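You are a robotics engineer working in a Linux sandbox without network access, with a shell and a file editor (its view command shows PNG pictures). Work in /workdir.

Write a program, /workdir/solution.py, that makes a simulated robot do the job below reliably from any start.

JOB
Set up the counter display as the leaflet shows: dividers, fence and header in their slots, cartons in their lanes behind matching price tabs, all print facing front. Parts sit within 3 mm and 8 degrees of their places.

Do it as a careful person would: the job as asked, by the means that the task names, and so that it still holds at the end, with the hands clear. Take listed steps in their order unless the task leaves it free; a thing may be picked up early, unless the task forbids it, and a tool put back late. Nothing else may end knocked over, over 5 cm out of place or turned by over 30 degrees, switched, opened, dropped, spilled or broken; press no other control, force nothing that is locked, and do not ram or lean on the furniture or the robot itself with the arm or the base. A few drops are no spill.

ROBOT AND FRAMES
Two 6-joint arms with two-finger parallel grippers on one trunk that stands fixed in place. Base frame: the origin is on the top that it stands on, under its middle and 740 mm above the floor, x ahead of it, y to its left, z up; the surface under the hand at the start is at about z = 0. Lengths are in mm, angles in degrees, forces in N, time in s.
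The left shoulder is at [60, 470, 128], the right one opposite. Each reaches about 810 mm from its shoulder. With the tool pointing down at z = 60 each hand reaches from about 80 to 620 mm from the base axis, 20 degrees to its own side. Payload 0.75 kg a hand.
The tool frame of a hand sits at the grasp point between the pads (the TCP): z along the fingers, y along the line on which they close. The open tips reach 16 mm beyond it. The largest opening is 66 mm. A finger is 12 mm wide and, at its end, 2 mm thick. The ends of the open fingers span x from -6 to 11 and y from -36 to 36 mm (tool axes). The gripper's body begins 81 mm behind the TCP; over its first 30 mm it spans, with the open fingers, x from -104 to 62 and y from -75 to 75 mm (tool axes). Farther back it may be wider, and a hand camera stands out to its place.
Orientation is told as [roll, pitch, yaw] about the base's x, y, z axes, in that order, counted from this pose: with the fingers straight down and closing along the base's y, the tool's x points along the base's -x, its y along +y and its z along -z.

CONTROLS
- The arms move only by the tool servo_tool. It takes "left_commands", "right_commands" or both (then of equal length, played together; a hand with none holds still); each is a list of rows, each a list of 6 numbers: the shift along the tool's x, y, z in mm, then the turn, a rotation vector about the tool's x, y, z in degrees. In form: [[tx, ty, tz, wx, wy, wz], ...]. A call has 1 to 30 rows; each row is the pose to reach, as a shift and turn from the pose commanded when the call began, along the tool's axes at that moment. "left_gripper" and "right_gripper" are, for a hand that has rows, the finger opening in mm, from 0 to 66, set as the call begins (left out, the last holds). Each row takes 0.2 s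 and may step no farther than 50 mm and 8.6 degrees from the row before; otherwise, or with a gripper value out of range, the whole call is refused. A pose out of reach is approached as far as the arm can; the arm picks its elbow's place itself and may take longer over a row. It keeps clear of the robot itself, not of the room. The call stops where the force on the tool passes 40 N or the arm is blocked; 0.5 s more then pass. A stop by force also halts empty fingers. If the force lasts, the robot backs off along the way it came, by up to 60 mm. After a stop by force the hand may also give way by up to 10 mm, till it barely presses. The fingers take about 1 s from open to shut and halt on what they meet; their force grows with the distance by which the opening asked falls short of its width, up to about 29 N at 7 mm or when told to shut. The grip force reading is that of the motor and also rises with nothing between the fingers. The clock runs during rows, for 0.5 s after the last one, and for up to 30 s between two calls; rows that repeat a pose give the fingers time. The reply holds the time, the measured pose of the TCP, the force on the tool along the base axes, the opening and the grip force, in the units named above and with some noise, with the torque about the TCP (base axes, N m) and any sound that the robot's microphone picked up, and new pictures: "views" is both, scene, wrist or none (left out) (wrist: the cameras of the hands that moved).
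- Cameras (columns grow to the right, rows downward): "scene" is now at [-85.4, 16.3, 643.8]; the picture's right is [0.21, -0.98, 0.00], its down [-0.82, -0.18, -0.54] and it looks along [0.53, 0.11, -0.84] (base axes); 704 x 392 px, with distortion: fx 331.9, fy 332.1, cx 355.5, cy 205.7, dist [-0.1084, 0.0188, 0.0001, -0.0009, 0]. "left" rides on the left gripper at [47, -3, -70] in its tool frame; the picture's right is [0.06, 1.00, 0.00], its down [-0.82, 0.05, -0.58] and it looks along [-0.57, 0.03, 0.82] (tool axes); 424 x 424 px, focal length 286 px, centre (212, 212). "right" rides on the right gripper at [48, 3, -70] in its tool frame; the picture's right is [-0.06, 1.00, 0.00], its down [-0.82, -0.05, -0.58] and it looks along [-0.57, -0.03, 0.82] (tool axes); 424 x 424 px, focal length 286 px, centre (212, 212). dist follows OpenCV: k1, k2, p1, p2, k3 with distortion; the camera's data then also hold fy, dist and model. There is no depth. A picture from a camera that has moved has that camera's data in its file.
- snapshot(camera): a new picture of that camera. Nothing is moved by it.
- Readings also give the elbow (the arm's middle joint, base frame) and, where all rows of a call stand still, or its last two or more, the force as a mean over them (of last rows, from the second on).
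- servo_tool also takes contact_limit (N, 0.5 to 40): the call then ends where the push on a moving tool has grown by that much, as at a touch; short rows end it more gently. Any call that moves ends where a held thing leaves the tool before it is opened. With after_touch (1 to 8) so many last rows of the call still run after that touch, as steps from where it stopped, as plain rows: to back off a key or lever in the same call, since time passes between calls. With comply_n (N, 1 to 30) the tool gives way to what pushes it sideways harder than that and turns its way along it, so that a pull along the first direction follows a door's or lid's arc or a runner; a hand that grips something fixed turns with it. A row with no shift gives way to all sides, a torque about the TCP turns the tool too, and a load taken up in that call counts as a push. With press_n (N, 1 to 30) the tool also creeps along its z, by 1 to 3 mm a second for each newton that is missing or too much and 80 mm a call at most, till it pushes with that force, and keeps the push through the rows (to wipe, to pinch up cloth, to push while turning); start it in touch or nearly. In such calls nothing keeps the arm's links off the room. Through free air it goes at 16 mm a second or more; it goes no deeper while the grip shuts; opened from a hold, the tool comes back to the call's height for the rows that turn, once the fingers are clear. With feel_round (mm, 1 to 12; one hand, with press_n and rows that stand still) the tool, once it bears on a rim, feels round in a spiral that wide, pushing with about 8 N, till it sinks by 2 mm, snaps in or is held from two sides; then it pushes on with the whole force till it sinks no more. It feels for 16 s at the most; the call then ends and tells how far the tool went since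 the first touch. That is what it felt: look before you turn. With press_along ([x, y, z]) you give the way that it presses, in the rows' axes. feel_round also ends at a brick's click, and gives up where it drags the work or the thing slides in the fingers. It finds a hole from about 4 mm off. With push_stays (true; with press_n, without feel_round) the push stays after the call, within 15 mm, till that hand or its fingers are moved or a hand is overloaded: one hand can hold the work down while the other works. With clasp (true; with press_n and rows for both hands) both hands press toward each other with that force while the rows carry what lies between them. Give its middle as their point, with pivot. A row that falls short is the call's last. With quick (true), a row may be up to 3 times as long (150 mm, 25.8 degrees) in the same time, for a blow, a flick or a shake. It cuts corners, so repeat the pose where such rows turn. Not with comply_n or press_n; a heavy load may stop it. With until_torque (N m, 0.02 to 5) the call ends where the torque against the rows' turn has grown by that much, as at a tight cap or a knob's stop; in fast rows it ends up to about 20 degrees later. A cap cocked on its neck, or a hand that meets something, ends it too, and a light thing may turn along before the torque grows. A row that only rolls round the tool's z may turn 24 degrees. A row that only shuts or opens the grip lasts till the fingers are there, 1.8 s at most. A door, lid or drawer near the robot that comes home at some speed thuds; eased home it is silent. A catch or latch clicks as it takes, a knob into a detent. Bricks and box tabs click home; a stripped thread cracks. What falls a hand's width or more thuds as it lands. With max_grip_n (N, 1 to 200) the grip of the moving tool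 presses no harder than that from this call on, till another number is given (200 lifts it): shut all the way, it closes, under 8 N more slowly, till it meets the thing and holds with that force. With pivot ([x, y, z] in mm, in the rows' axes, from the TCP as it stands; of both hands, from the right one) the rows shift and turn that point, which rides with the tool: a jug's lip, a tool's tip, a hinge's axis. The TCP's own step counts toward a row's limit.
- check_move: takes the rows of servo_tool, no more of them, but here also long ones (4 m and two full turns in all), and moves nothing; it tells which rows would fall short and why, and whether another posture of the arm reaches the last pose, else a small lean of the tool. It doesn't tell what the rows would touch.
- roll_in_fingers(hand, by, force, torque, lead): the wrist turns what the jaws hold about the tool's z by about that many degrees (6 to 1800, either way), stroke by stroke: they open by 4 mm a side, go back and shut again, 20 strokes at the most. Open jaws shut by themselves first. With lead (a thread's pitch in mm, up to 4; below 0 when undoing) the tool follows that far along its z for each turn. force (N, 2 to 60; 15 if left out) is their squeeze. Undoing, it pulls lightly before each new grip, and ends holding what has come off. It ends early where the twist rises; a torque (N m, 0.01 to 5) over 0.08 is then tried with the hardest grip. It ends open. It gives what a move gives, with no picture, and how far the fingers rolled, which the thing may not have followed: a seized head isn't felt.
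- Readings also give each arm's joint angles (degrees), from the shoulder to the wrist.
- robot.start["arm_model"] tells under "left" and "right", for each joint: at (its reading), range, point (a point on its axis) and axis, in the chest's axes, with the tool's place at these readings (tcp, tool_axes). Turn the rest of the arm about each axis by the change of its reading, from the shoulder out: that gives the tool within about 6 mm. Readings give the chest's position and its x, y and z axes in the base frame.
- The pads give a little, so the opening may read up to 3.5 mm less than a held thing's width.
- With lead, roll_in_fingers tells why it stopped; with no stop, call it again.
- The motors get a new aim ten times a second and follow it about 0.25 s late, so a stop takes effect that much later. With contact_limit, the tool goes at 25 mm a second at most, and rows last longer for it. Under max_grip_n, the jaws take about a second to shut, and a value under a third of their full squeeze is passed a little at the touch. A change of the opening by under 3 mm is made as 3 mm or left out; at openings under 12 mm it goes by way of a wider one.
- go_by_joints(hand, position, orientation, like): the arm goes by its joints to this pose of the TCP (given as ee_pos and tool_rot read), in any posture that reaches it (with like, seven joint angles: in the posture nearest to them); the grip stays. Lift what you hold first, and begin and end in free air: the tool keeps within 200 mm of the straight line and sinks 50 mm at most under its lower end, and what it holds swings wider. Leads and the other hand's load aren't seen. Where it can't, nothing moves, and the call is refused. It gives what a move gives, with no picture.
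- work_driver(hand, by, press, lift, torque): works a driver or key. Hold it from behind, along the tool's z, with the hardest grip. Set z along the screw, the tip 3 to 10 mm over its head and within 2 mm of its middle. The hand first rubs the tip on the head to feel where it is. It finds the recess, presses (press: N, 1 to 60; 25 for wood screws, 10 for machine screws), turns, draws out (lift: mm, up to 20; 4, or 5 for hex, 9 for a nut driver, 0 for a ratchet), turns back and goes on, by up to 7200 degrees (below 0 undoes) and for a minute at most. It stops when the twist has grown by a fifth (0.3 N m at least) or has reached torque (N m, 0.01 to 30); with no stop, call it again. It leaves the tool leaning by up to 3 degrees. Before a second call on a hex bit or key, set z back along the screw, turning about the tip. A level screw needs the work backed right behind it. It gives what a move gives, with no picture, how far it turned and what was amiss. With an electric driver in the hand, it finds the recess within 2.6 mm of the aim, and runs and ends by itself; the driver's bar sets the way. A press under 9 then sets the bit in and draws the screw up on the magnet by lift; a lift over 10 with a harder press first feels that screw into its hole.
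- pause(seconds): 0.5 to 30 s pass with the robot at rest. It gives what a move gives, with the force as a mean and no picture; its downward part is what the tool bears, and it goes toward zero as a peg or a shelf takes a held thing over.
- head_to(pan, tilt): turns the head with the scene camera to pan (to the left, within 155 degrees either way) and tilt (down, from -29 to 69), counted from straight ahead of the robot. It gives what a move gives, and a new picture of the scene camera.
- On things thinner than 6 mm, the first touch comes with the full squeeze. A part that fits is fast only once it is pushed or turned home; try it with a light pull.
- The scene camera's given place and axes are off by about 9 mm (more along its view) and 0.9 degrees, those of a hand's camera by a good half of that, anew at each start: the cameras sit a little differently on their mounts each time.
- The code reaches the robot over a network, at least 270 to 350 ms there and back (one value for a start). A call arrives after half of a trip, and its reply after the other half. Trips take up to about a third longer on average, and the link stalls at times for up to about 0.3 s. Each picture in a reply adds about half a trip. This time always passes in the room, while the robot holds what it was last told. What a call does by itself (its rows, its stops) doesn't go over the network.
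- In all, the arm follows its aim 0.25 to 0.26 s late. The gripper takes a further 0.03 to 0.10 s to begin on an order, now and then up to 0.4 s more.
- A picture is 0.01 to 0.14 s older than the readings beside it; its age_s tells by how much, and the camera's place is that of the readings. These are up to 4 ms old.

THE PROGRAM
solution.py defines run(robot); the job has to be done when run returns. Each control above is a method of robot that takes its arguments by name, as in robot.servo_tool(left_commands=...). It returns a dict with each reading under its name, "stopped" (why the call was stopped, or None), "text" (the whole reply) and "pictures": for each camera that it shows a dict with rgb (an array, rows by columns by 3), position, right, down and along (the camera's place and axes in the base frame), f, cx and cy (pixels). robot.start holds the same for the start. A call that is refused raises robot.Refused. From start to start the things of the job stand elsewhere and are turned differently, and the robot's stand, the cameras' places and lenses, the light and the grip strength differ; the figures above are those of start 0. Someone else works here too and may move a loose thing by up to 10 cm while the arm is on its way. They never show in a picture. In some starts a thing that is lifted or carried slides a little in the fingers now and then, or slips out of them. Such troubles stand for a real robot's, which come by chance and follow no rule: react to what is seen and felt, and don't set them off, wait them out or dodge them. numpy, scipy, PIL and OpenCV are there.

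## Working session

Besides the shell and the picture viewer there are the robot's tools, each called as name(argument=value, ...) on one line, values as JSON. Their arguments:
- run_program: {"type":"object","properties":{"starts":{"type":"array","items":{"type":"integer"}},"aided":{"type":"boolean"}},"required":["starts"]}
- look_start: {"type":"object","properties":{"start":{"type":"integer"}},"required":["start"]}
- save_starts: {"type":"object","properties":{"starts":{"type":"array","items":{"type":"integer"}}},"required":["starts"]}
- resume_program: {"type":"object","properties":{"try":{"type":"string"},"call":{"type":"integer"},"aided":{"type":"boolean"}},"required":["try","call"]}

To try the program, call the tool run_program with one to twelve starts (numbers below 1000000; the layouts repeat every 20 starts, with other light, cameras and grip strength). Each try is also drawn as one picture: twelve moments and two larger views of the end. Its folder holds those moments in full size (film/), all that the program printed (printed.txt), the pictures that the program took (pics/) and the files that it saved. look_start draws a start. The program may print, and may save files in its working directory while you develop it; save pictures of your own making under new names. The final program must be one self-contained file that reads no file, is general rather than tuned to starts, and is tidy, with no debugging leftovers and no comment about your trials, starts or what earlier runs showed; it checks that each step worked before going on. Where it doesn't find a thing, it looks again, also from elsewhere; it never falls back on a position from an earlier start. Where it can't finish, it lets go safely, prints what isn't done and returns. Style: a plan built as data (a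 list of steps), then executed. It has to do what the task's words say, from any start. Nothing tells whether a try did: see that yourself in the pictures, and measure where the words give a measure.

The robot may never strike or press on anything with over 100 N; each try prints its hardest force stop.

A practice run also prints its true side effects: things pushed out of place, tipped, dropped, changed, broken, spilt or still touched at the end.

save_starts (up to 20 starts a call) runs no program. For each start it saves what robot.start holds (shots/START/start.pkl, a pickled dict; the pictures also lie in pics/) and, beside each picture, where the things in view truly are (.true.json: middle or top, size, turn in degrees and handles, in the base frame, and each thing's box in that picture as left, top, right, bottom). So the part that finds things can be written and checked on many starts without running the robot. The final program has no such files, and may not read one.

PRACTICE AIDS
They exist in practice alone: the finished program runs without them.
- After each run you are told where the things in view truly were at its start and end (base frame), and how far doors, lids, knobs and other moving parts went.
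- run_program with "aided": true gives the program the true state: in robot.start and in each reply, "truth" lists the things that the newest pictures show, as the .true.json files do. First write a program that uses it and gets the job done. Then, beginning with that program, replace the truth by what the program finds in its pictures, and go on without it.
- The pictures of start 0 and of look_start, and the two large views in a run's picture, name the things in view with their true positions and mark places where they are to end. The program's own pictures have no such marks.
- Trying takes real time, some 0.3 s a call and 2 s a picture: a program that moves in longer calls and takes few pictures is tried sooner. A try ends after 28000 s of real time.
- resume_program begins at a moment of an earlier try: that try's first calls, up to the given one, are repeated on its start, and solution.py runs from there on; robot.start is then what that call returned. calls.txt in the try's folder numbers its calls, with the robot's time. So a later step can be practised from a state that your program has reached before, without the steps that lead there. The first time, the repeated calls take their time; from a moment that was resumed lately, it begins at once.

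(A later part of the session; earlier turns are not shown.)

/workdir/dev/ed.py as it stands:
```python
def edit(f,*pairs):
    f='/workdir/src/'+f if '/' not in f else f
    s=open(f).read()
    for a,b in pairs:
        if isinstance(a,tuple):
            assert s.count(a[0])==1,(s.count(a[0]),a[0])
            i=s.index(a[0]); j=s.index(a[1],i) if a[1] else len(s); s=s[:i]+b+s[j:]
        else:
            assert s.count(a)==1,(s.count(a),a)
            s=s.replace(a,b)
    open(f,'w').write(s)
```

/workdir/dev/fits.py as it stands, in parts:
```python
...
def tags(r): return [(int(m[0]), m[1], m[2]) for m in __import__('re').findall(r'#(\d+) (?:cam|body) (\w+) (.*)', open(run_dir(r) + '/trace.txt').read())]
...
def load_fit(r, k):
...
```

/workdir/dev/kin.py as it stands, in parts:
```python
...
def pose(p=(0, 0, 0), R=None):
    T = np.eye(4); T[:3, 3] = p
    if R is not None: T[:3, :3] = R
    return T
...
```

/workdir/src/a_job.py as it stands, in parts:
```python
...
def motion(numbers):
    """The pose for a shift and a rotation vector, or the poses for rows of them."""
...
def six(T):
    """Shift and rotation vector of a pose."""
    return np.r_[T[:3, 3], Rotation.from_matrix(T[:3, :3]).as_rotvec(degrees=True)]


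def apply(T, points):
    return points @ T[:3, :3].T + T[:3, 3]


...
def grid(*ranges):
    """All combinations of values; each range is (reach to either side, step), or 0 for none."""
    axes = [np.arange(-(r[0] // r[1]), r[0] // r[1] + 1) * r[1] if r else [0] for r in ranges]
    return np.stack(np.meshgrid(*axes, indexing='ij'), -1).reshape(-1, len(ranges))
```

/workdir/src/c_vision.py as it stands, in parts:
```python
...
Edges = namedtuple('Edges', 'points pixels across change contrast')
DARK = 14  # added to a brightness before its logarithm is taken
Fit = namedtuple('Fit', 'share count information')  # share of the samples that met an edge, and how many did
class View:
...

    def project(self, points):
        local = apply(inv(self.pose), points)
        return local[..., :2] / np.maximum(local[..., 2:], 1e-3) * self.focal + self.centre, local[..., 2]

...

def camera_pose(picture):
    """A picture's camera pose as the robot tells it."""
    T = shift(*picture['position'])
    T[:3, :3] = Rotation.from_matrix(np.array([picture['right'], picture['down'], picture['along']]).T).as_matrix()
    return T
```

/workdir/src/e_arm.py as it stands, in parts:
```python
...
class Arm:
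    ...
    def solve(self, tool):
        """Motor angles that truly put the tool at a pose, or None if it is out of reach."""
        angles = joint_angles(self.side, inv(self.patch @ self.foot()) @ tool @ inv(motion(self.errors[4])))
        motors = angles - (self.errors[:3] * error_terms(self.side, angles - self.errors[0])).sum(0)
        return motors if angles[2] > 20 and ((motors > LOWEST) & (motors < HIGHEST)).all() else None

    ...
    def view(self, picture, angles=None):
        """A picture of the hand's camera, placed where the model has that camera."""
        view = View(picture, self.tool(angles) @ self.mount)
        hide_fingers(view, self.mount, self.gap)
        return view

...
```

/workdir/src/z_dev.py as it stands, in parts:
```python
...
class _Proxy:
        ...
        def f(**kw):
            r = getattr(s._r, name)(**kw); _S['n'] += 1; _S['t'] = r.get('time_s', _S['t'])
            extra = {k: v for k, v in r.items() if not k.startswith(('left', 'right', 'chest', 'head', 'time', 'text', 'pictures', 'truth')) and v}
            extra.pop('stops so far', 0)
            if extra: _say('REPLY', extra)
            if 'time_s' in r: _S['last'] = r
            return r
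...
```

```bash
cd /workdir/dev; ./tr 13.80 | tail -62
```

```text
[300 659s] print side 1.0
[300 659s] LEG tea light carton ('left', 'final', 24, 'yaw 180 tilt 30') cpu 49
[303 670s] #157 body look_at tea light carton 1.0 102 moved [0.0 -0.1 -0.8 -0. -0.0 0.1] at [45. 168.0 23.1 0.0 -0.3 -1.9]
[305 672s] #158 body pick tea light carton 1.0 133 moved [0.0 0.3 -0.3 -0.0 0.0 0.0] at [45.0 168.4 22.8 -0.0 -0.2 -1.9]
[307 676s] settle left [0.3 -0.3 0.2 0.1 0.0 -0.0]
[309 682s] glide left [-1.0 1.0 -0.2 -0.0 0.1 0.1] F [-0.8 0.3 -2.4]
[313 692s] #159 cam sight 0.7 455 [0.5 -0.3 -0.0 -0.0 -0.0 0.0]
[314 692s] #160 cam sight 0.7 238 [-0.9 -0.2 0.2 0.0 0.1 -0.1]
[314 692s] #161 body measure tea light carton 0.7 134 moved [1.3 -0.1 -2.8 -0.2 -3.1 0.0] at [32.6 -52.7 75.4 0.2 3.1 -0.1]
[317 697s] settle left [-0.9 -0.7 -1.7 0.2 -0.0 -0.0]
[318 703s] feel left [1.4 2.6 -4.4 0.4 0.0 0.0] F [-1.1 1.9 -1.1]
[319 703s] #162 cam sight 0.6 225 [-0.2 -0.0 0.1 -0.0 0.1 -0.]
[319 703s] #163 body measure tea light carton 0.5 12 moved [-0.8 -0.1 -0.2 -0.0 2.6 0.0] at [37.0 -49.6 54.6 0.4 -2.6 -0.0]
[319 703s] #164 body measure tea light carton 0.5 13 moved [-1.4 -0.1 0.2 -0.0 4.7 0.0] at [37.6 -49.6 54.1 0.5 -4.7 -0.0]
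[322 708s] settle left [0.9 0.3 0.1 0.1 -0.2 0.0]
[324 715s] feel left [-1.0 1.2 -3.8 0.2 0.4 -0.0] F [-0.5 0.4 0.5]
[325 715s] #165 cam sight 0.7 229 [-0.3 0.1 -0.0 0.0 0.0 -0.0]
[325 715s] #166 body sight tray 0.6 316 moved [0.0 -0.2 -0. 0. 0. 0.0] at [288.0 -5.7 17.6 0. 0. 0.1]
[325 715s] #167 body measure tea light carton 0.6 7 moved [-2.2 -0.0 -1.5 0.0 -1.6 -0.0] at [35.6 -50.8 32.9 0.2 2.1 -0.0]
[326 718s] glide left [-2.7 -0.7 1.4 -0.0 0.4 0.0] F [-2.8 3.7 3.5]
[328 722s] glide left [-0.8 -0.2 -4.8 0.1 0.1 0.3] F [-1. -1.4 -1.8]
[329 722s] #168 cam sight 0.7 242 [-0.0 0.1 -0.2 0.0 0.0 0.]
[330 722s] #169 cam sight 0.7 514 [-0.3 0.2 -0.0 -0.0 0.2 -0.0]
[330 722s] #170 body in_place tea light carton 0.6 121 moved [1.1 -1.1 0.3 0.1 -0.2 0.0] at [41.4 -53.6 29.3 0.1 -0.2 0.0]
[334 738s] LEG tea light carton ('left', 'final', 20, 'yaw 180 tilt 30') cpu 53
[336 742s] #171 body look_at tea light carton 0.8 82 moved [0.6 -0.8 0.3 -0.0 -0.3 -1.6] at [45.3 256.2 23.7 -0.0 -0.3 2.9]
[336 742s] print side 1.0
[336 742s] LEG tea light carton ('left', 'final', 20, 'yaw 180 tilt 30') cpu 53
[339 753s] #172 body look_at tea light carton 1.0 102 moved [-0.1 0.2 -0.7 -0.0 -0.0 0.0] at [45.1 256.5 23.0 -0.0 -0.4 3.0]
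[341 755s] #173 body pick tea light carton 1.0 133 moved [0.3 0.2 -0.4 -0.0 0.0 0.1] at [45.5 256.7 22.6 -0.0 -0.4 3.1]
[345 761s] settle left [-0.0 0.5 -0.1 0.1 0.0 0.0]
[347 767s] glide left [-1.3 0.0 -0.8 -0.0 0.1 0.1] F [0.4 -0.2 -3.3]
[351 778s] #174 cam sight 0.6 382 [0.2 0.0 -0.5 -0.0 -0.1 0.0]
[352 778s] #175 cam sight 0.6 152 [0.2 -0.6 0.1 -0.1 0.0 0.2]
[352 778s] #176 body measure tea light carton 0.6 78 moved [-0.4 -0.0 -0.4 -0.0 -0.2 -0.1] at [-6.9 -51.4 66.1 0.7 0.1 0.3]
[355 783s] settle left [0.1 -0.0 -0.4 0.1 -0.2 0.0]
[356 789s] feel left [0.5 1.2 -0.5 0.1 0.0 -0.0] F [0.1 0.4 0.]
[357 789s] #177 cam sight 0.6 149 [0.1 -0.1 0.0 -0.1 -0.0 -0.0]
[357 789s] #178 body measure tea light carton 0.4 11 moved [-1.7 0.0 4.6 -0.0 0.8 0.0] at [-3.2 -51.2 53.5 0.1 -0.8 -0.0]
[357 789s] #179 body measure tea light carton 0.9 17 moved [9.1 -0.2 -20.6 -0.0 5.0 0.0] at [-4.5 -51.1 81.5 0.1 -5.0 -0.0]
[358 792s] glide left [-0. -0.8 2.7 -0.4 -0.0 -0.2] F [0.1 -1.8 1.2]
[359 792s] #180 cam sight 0.6 336 [-0.0 0.0 0.6 -0.0 -0.0 -0.0]
[360 792s] #181 cam sight 0.6 155 [0.1 -0.0 0.0 -0.0 -0.0 -0.]
[360 792s] #182 body sight tray 0.6 224 moved [0.0 -0.0 -0. -0. -0. 0.] at [288.0 -5.7 17.6 -0. -0. 0.1]
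[360 792s] #183 body measure tea light carton 0.2 29 moved [-0.6 -0.5 -0.3 0.1 1.8 -0.2] at [-4.7 -51.0 74.4 -0.2 -7. 0.0]
[360 792s] #184 body measure tea light carton 0.0 12 moved [-9.2 -0.0 -5.6 0.0 20.5 0.0] at [-13.9 -51.6 76.7 -0.2 -25.6 -0.2]
[363 797s] settle left [0.7 -0.1 2.1 -0.3 -0.0 -0.1]
[365 807s] feel left [-1.8 -0.8 -3.3 0.3 0.0 -0.1] F [0.2 -1.5 0.5]
[366 807s] #185 cam sight 0.6 153 [0.1 -0.1 -0.1 -0.0 -0.0 -0.0]
[366 807s] #186 body measure tea light carton 0.7 11 moved [0.4 -0. -0.1 -0.0 -0.1 -0.0] at [-6.5 -53.3 55.9 0.3 0.2 -0.1]
[369 812s] settle left [-1.8 -2.1 4.2 -0.5 -0.2 -0.2]
[371 823s] feel left [-1.0 -2.1 10.3 -0.8 -0.6 -0.3] F [-4.4 4.1 18.4]
[372 823s] #187 cam sight 0.6 146 [0. 0.1 0.1 -0.0 -0.0 0.0]
[372 823s] #188 body sight tray 0.6 232 moved [0.2 -0.0 0. -0. 0. -0.0] at [288.3 -5.8 17.6 -0. 0. 0.1]
[372 823s] #189 body measure tea light carton 0.6 6 moved [4.3 0.0 -1.1 0.0 0.5 0.0] at [2.1 -54.6 50.0 -0.8 -1.1 -0.2]
[373 825s] glide left [-0.0 0.0 1.5 -0.0 -0.1 0.1] F [-4.2 6.1 9.]
[374 825s] #190 cam sight 0.6 247 [0.2 -0.2 0.3 -0.0 -0.2 0.0]
[375 825s] #191 cam sight 0.6 150 [-0.0 0.0 0.1 -0.0 0.0 0.1]
[375 825s] #192 body sight tray 0.6 220 moved [0.0 0.0 0. -0. -0. 0.0] at [288.3 -5.7 17.6 -0. -0. 0.1]
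[375 825s] #193 body measure tea light carton 0.2 27 moved [0.4 -0.0 1.0 0.3 -1.2 -0.3] at [4. -54.5 49.1 -0.7 0.1 0.0]
[375 825s] #194 body measure tea light carton 0.0 8 moved [-13.1 -0.0 -12.2 -0. 19.6 0.] at [-14.1 -54.3 58.5 -0.9 -20.7 -0.2]
[376 828s] SETBACK the left hand met something on its way down
```

```bash
cd /workdir/dev; ./tr 13.112 | tail -40
```

```text
[307 674s] LEG tea light carton ('left', array([170., 0., 29.]), 42, 'yaw -0 tilt -0') cpu 55
[309 677s] #165 body look_at tea light carton 0.9 93 moved [-0.0 0.0 -0.0 0. -0.0 0.0] at [44.6 169.1 23.2 -0.0 -0.1 -1.8]
[311 679s] #166 body pick tea light carton 0.9 125 moved [0.4 -0.0 -0.1 0.0 0.0 -0.0] at [45.0 169.0 23.0 -0. -0.1 -1.8]
[313 684s] settle left [-0.0 0.1 0.9 -0.1 0.0 0.1]
[315 690s] glide left [-0.2 0.3 -3.6 0.2 0.1 -0.0] F [0.3 -1.3 -2.3]
[318 698s] glide left [0.8 1.1 -0.1 0.2 -0.3 -0.1] F [-0.2 2.6 3.9]
[320 702s] glide left [0.9 0.2 -2.5 -0. -0.3 -0.0] F [0.2 -0.4 -2.5]
[322 707s] LEG tea light carton ('right', 'final', 12, 'yaw -0 tilt -0') cpu 57
[324 714s] #167 body look_at tea light carton 0.7 85 moved [0.8 1.0 1. -0.1 -0.0 -0.0] at [-176.1 85.9 10.2 0.0 -0.3 -0.2]
[326 716s] #168 body pick tea light carton 0.5 100 moved [0.0 -0.3 0.2 -0.0 0.1 -0.0] at [-176.0 85.5 10.4 0.0 -0.2 -0.2]
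[331 724s] settle right [0.1 -0.4 -1.1 -0.1 -0.0 -0.0]
[333 730s] glide right [-0.0 -0.3 -1.9 -0.2 0.0 -0.1] F [1.3 0. -3.7]
[337 740s] #169 cam sight 0.9 57 [-0.0 0.4 -0.3 -0.0 -0.0 -0.0]
[338 740s] #170 cam sight 0.7 350 [-0.6 0.2 0.1 -0.0 0.1 -0.0]
[338 740s] #171 body measure tea light carton 0.3 90 moved [0.4 0.0 0.8 0.4 0.9 0.0] at [34.1 -51.3 74.8 -0.1 0.9 -0.0]
[338 740s] #172 body measure tea light carton 0.3 70 moved [-7.0 -1.3 6.1 0.3 12.4 -0.1] at [36.4 -52.7 70.7 -0. 12.4 0.0]
[340 744s] settle right [-0.3 0.4 -0.7 0.2 0.0 0.0]
[341 751s] feel right [-0.9 0.1 -1.3 -0.0 -0.0 0.1] F [-0.5 0.3 0.6]
[342 751s] #173 cam sight 0.7 345 [-0.0 -0.2 0.1 -0.0 0.0 0.0]
[342 751s] #174 body measure tea light carton 0.7 30 moved [0.0 -0.5 0.1 0.0 -0.2 -0.1] at [34.4 -53.0 57.5 -0.1 -0.2 0.2]
[343 754s] settle right [-0.3 0.7 1.0 -0.0 -0.3 0.3]
[345 762s] feel right [0.6 -1.9 -2.1 -0.0 0.1 -0.0] F [0.3 0.1 1.8]
[346 762s] #175 cam sight 0.7 351 [-0.0 0.0 0.0 0.0 0. -0.0]
[346 762s] #176 body sight tray 0.7 488 moved [-0.0 0.0 0. 0. 0. 0.] at [347.8 -83.6 17.6 0. 0. -0.0]
[346 762s] #177 body measure tea light carton 0.6 10 moved [-0.0 -0.1 -0.2 -0.0 -0.2 -0.0] at [41.0 -54.6 34.7 -0.0 -0.1 0.0]
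[347 766s] glide right [0.8 -0.6 1.7 0.0 -0.2 -0.0] F [2. 0.4 4.1]
[349 770s] glide right [-0.2 -0.3 -2.5 -0.0 0.0 -0.0] F [0.4 0. -2.2]
[350 770s] #178 cam sight 0.7 339 [0.1 0.0 0.0 0.0 0.0 -0.0]
[351 770s] #179 cam sight 0.8 150 [0.1 -0.1 -0.2 0. -0.0 0.0]
[351 770s] #180 body in_place tea light carton 0.5 133 moved [1.3 0.1 0.9 -0.8 -3.9 -0.3] at [41.6 -52.3 29.9 -0.8 -3.9 -0.3]
[354 780s] LEG tea light carton ('left', array([170., 0., 29.]), 42, 'yaw -0 tilt -0') cpu 64
[356 787s] #181 body look_at tea light carton 0.8 81 moved [0.1 0.2 -0.0 -0.0 -0.1 -0.9] at [45.0 256.9 23.3 -0.0 -0.1 3.0]
[356 787s] print side 1.0
[356 787s] LEG tea light carton ('left', array([170., 0., 29.]), 42, 'yaw -0 tilt -0') cpu 66
[358 790s] #182 body look_at tea light carton 0.8 80 moved [0.2 0.0 0.0 0.0 -0.0 0.0] at [45.3 257.0 23.3 0.0 -0.2 3.0]
[360 792s] #183 body pick tea light carton 0.9 125 moved [0.2 -0.1 -0.0 0. 0.0 -0.0] at [45.5 256.9 23.2 0.0 -0.2 3.0]
[362 797s] settle left [0.2 -0.2 0.2 -0.1 -0.0 -0.1]
[364 803s] glide left [0.0 -0.2 -2.4 0.1 0.2 -0.0] F [-0.2 -0.3 -2.6]
[365 806s] REPLY {'stopped': 'stopped in row 5 (left hand): the held thing left the tool; the commanded pose is now the measured one', 'stopped in row
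[365 806s] SETBACK the left arm stopped: stopped in row 5 (left hand): the held thing left the tool; the commanded pose is now the measured one
```

```bash
cd /workdir/dev; python hit.py 13.80:161,163,176,178,183 13.112:171,174,180 c=4 s=1 crop=424 step=5; grep -A1 'REPLY' ../runs/013_start112/trace.txt | cut -c1-900; grep ' gap ' ../runs/013_start112/trace.txt | tail -8;  grep ' gap ' ../runs/013_start113/trace.txt | tail -12
```

```text
[365 806s] REPLY {'stopped': 'stopped in row 5 (left hand): the held thing left the tool; the commanded pose is now the measured one', 'stopped in row 5 (left hand)': 'the held thing left the tool; the commanded pose is now the measured one'}
[365 806s] SETBACK the left arm stopped: stopped in row 5 (left hand): the held thing left the tool; the commanded pose is now the measured one
[282 611s]   gap left (np.float64(19.000000000000004),) 18.7 0.0
[285 616s]   gap left (0, 200) 2.0 32.8
[299 650s]   gap left (np.float64(15.452198242364707),) 16.0 0.0
[314 687s]   gap left (0, 6) 53.0 7.7
[319 700s]   gap left (66,) 65.9 0.0
[332 728s]   gap right (0, 6) 53.0 6.8
[348 767s]   gap right (66,) 65.9 0.1
[363 800s]   gap left (0, 6) 53.0 6.8
[417 885s]   gap right (0, 6) 53.1 5.8
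[433 922s]   gap right (66,) 66.1 0.0
[450 954s]   gap left (0, 6) 53.1 6.5
[469 1001s]   gap left (66,) 66.1 0.1
[485 1036s]   gap left (0, 6) 52.8 6.0
[502 1072s]   gap left (66,) 65.8 0.1
[519 1103s]   gap left (0, 6) 52.8 6.3
[536 1143s]   gap left (66,) 65.8 0.1
[553 1172s]   gap left (0, 6) 52.8 6.6
[570 1211s]   gap left (66,) 65.8 0.1
[586 1243s]   gap left (0, 6) 52.8 6.7
[601 1279s]   gap left (66,) 66.1 0.0
```

View /workdir/pics/f.png

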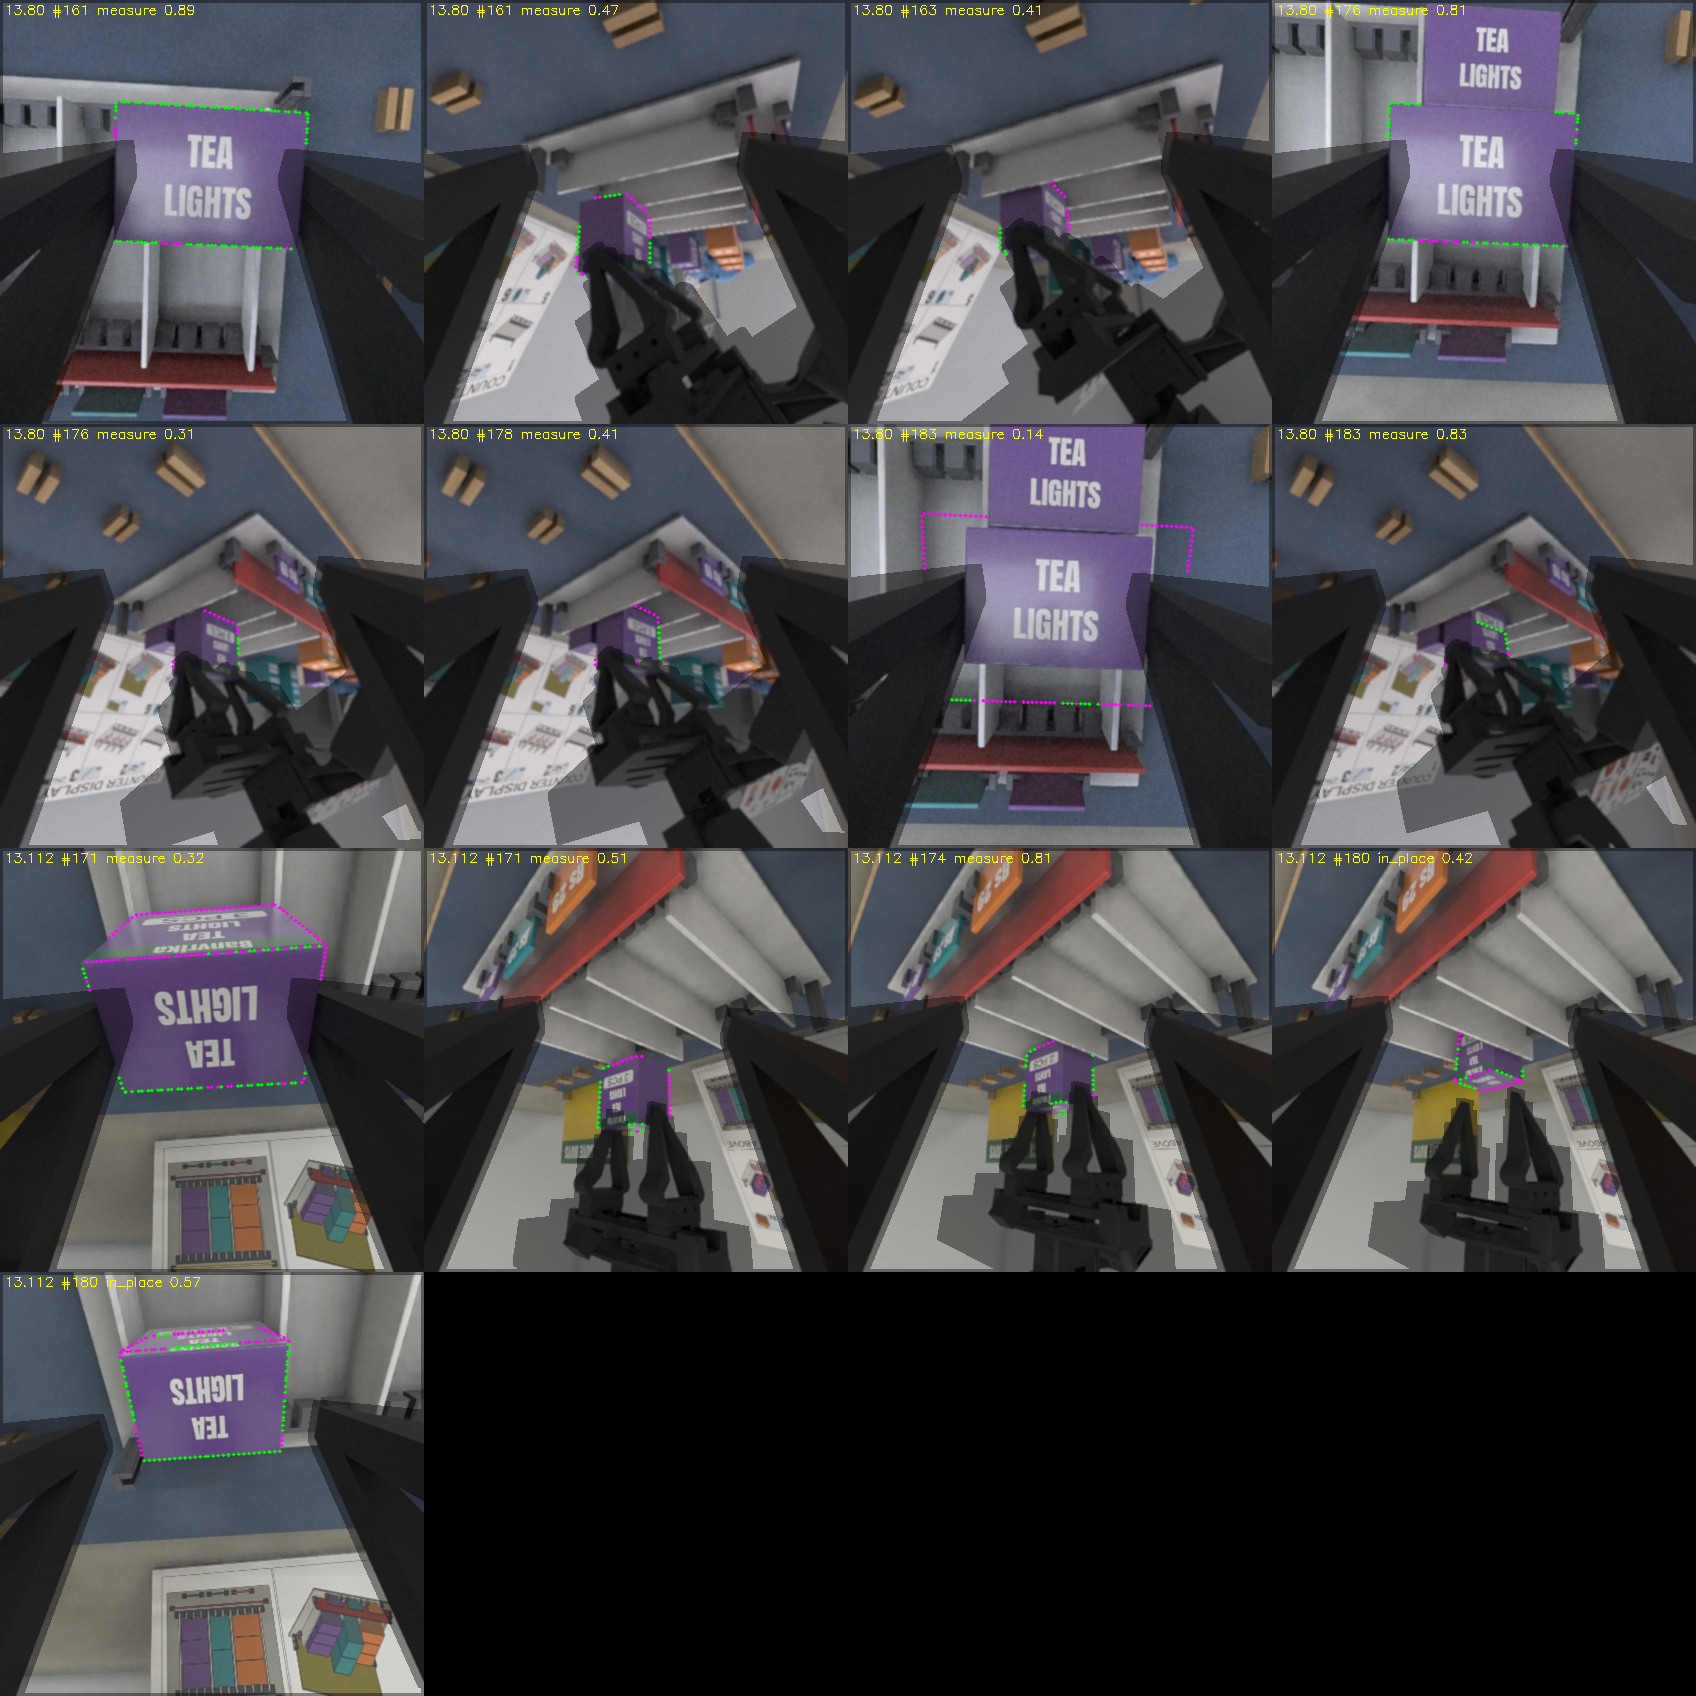

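```bash
cd /workdir/dev; python - <<'E'
from ed import edit
edit('c_vision.py',("def camera_pose(picture):",'''def top_print(view, part, pose, grain):
    """The print on a part's top as a view shows it for a pose of the part: details of about grain mm, normalised."""
    xs, ys = (np.arange(2 - half, half - 2, grain) for half in part.half[:2])
    points = np.dstack([*np.meshgrid(xs, ys), np.full((len(ys), len(xs)), part.half[2])])
    pixels = view.project(apply(pose, points))[0]
    image = ndimage.map_coordinates(view.softened(grain), pixels.T[::-1], order=1, mode='nearest')
    detail = (image - cv2.GaussianBlur(image, (0, 0), 3)) * np.outer(np.hanning(len(xs)), np.hanning(len(ys))) ** 0.5
    return detail.ravel() / (norm(detail) + 1e-6)


def fit_print(part, view, frame, sigma, ranges):
    """Corrects a part's pose by the print on its top, as it was seen before; the share is how alike they are."""
    def moved(step):
        return frame @ motion(step) @ inv(frame) @ part.pose

    def misfit(step, grain):
        return top_print(view, part, moved(step), grain) - part.prints[grain]

    steps = grid(*ranges)
    step = steps[np.argmin([norm(misfit(step, GRAINS[0])) for step in steps])].astype(float)
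    for grain in np.repeat(GRAINS, 4):
        slopes = np.array([misfit(step + nudge, grain) - misfit(step - nudge, grain) for nudge in 0.1 * np.eye(6)]) / 0.2
        prior = np.diag((0.03 / np.array(sigma, float)) ** 2)
        step -= np.linalg.solve(slopes @ slopes.T + prior, slopes @ misfit(step, grain) + prior @ step)
    likeness = 1 - norm(misfit(step, GRAINS[-1])) ** 2 / 2
    part.pose = moved(step)
    return Fit(likeness, 100, None)


def camera_pose(picture):'''),
("    def project(self, points):",'''    @lru_cache(maxsize=8)
    def softened(self, grain):
        """The picture's brightness, blurred to suit samples that lie grain mm apart close to the camera."""
        return cv2.GaussianBlur(self.image.sum(2).astype(float), (0, 0), 2 * grain)

    def project(self, points):'''),
("DARK = 14 ","GRAINS = (1.5, 0.8, 0.4)  # mm between the samples of a print, from coarse to fine\nDARK = 14 "))
E
cat > t9.py <<'E'
from fits import *
for r in sys.argv[1:]:
    prints=None
    for k,tag,rest in tags(r):
        if 'carton' not in rest or tag not in('pick','measure','in_place'): continue
        d,views,bodies,tg=load_fit(r,k); p=tg[0]; tray=bodies[2].pose
        if tag=='pick':
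            prints={g:top_print(views[0],p,p.pose,g) for g in GRAINS}; rel=None; print(r,k,p.kind.name); continue
        if len(views)<2 or d['args'][2]: continue
        v=views[0] if tag=='measure' else views[1]
        edge=p.pose; p.pose=d['before']; p.prints=prints; t=time.time()
        frame=d['args'][0]
        if tag=='measure': f=fit_print(p,v,frame,(10,1,10,1,10,1),((10,2.5),0,(12,4),0,(16,8),0))
        else: f=fit_print(p,v,frame,(5,3,8,3,8,3),((7,2.3),(3,3),(12,4),0,(16,8),0))
        print('  ',k,tag,'%.2f'%f.share,six(inv(frame)@p.pose@inv(d['before'])@frame),'edges',six(inv(frame)@edge@inv(d['before'])@frame),'at',six(inv(tray)@p.pose)[:5],'%.1fs'%(time.time()-t))
E
python t9.py 13.80 13.112 13.113 | sed 's/  */ /g; s/\[ /[/g; s/ \]/]/g; s/\(\.[0-9]\)[0-9]\([] ]\)/\1\2/g'
```

```text
13.8 158 tea light carton
 161 measure 0.9 [0.4 -0.1 -1.7 -0.1 0.7 0.2] edges [1.3 -0.1 -2.8 -0.2 -3.1 0.0] at [34.2 -52.7 74.3 0.4 -0.7] 0.2s
 170 in_place 0.9 [1.6 -1.3 -0.6 -0.1 -1.0 -0.0] edges [1.1 -1.1 0.3 0.1 -0.2 0.0] at [41.9 -53.8 28.3 -0.1 -1.0] 0.3s
13.8 173 tea light carton
 176 measure 0.9 [-0.9 -0.1 0.2 -0.0 1.1 -0.2] edges [-0.4 -0.0 -0.4 -0.0 -0.2 -0.1] at [-6.3 -51.3 65.4 0.6 -1.2] 0.2s
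 183 measure 0.9 [-10.9 0.3 20.7 -0.2 -3.6 -0.2] edges [-0.6 -0.5 -0.3 0.1 1.8 -0.2] at [-3.3 -52.0 50.4 -0.4 -1.4] 0.2s
 193 measure 0.9 [-14.7 0.5 14.6 0.0 -5.1 -0.5] edges [0.4 -0.0 1.0 0.3 -1.2 -0.3] at [-3.8 -55.3 29.6 -0.9 4.0] 0.2s
13.112 166 tea light carton
13.112 168 tea light carton
 171 measure 0.9 [0.2 -0. 1.2 0.1 -0.8 -0.1] edges [0.4 0.0 0.8 0.4 0.9 0.0] at [35.2 -51.3 74.2 0.1 -0.8] 0.2s
 180 in_place 0.9 [0.7 0.6 0.0 0.1 -0.3 -0.2] edges [1.3 0.1 0.9 -0.8 -3.9 -0.3] at [41.0 -51.9 29.0 0.1 -0.3] 0.3s
13.112 183 tea light carton
13.113 179 tea light carton
 182 measure 0.9 [0.6 -0.0 -0.1 0.1 1.8 -0.0] edges [1.2 0.0 -1.4 -0.1 -0.3 -0.1] at [38.0 -51.9 66.9 1.0 -1.5] 0.2s
 190 in_place 1.0 [0.3 -1.2 -0.6 -0.3 -0.7 0.0] edges [-0.3 -0.9 0.3 0.1 0.2 0.1] at [40.6 -53.7 28.3 -0.3 -0.7] 0.3s
13.113 193 tea light carton
 196 measure 0.9 [0.4 -0.0 -0.4 -0.0 0.4 0.0] edges [1.0 -0.1 -1.1 -0.0 -0.4 0.1] at [-3.4 -51.9 75.0 0.3 -0.6] 0.2s
 206 measure 0.9 [-15.6 0.0 -11.9 0.0 -16.6 -0.0] edges [0.2 -0.0 3.0 -0.0 -0.6 0.0] at [0.5 -51.7 38.9 0.8 -2.0] 0.2s
 215 in_place 0.1 [10.5 -0.5 -11.8 3.7 7.6 0.5] edges [0.1 -2.8 0.2 -1.4 1.1 0.1] at [10.5 -53.0 17.1 3.7 7.6] 0.4s
13.113 219 tea light carton
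 222 measure 0.9 [-1.1 -0.6 0.8 -0.3 -0.5 -0.3] edges [-0.6 -0.9 0.1 -0.1 0.0 -0.0] at [-3.8 -54.3 73.0 0.1 -0.2] 0.2s
 233 in_place 0.9 [0.6 1.0 -0.2 -0.4 -0.0 0.4] edges [1.2 1.1 1. -0.3 -5.2 0.3] at [0.6 -51.4 28.8 -0.4 -0.0] 0.2s
13.113 236 tea light carton
 239 measure 0.9 [-0.2 0.0 0.6 -0.0 -2.2 0.1] edges [-0.2 -0.0 0.5 -0.2 0.5 -0.1] at [-45.2 -52.2 66.8 0.7 2.1] 0.2s
 251 in_place 0.9 [-0.7 1.1 10.2 -0.2 11.8 0.2] edges [0.5 -1.4 0.2 -1.4 2.0 1.2] at [-41. -51.3 39.2 -0.2 11.8] 0.3s
13.113 255 peg carton
 258 measure 0.9 [-0.6 0.0 -0.9 0.1 -1.0 0.0] edges [-0.4 0.0 -1.0 0.0 -0.3 0.0] at [37.1 52.9 73.9 0.0 -0.8] 0.2s
 269 in_place 0.9 [-0.5 0.5 -0.0 0.5 -0.7 -0.0] edges [-0.4 0.2 -0.3 0.0 -0.6 -0.0] at [39.7 53.0 28.9 0.5 -0.7] 0.3s
13.113 272 peg carton
 275 measure 0.9 [-0.5 0.0 0.2 0.1 -1.2 -0.1] edges [-0.3 0.1 -0.0 -0.1 -1.1 -0.2] at [-3.0 52.9 73.1 0.1 -1.4] 0.3s
 287 in_place 0.9 [-1.0 -0.7 0.4 0.7 -0.6 0.1] edges [-0.0 -1.6 0.9 -0.4 -4.7 -0.4] at [-1.0 51.8 29.4 0.7 -0.6] 0.3s
13.113 290 peg carton
 293 measure 0.9 [-0.5 0.0 -0.4 0.0 -1.0 -0.] edges [-0.3 0.0 -0.3 0.2 -0.5 0.0] at [-42.2 53.3 72.6 0.5 -1.2] 0.2s
 305 in_place 0.9 [-1.6 -1.3 0.7 0.7 0.8 -0.6] edges [-1.0 -1.9 0.5 -0.0 -0.1 -0.6] at [-41.9 51.1 29.7 0.7 0.8] 0.3s
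13.113 307 peg carton
 310 measure 0.9 [-1.6 -0.0 1.7 -0.0 -0.6 -0.0] edges [-1.3 0.0 1.6 0.1 -0.2 -0.0] at [-42.6 52.7 73.8 -0.0 -0.7] 0.2s
 322 in_place 0.9 [1.6 -1.2 11.6 -0.0 8.0 -0.0] edges [1.1 1.3 0.2 -2.2 0.9 -1.8] at [-38.6 51.2 40.6 -0.0 8.0] 0.2s
```

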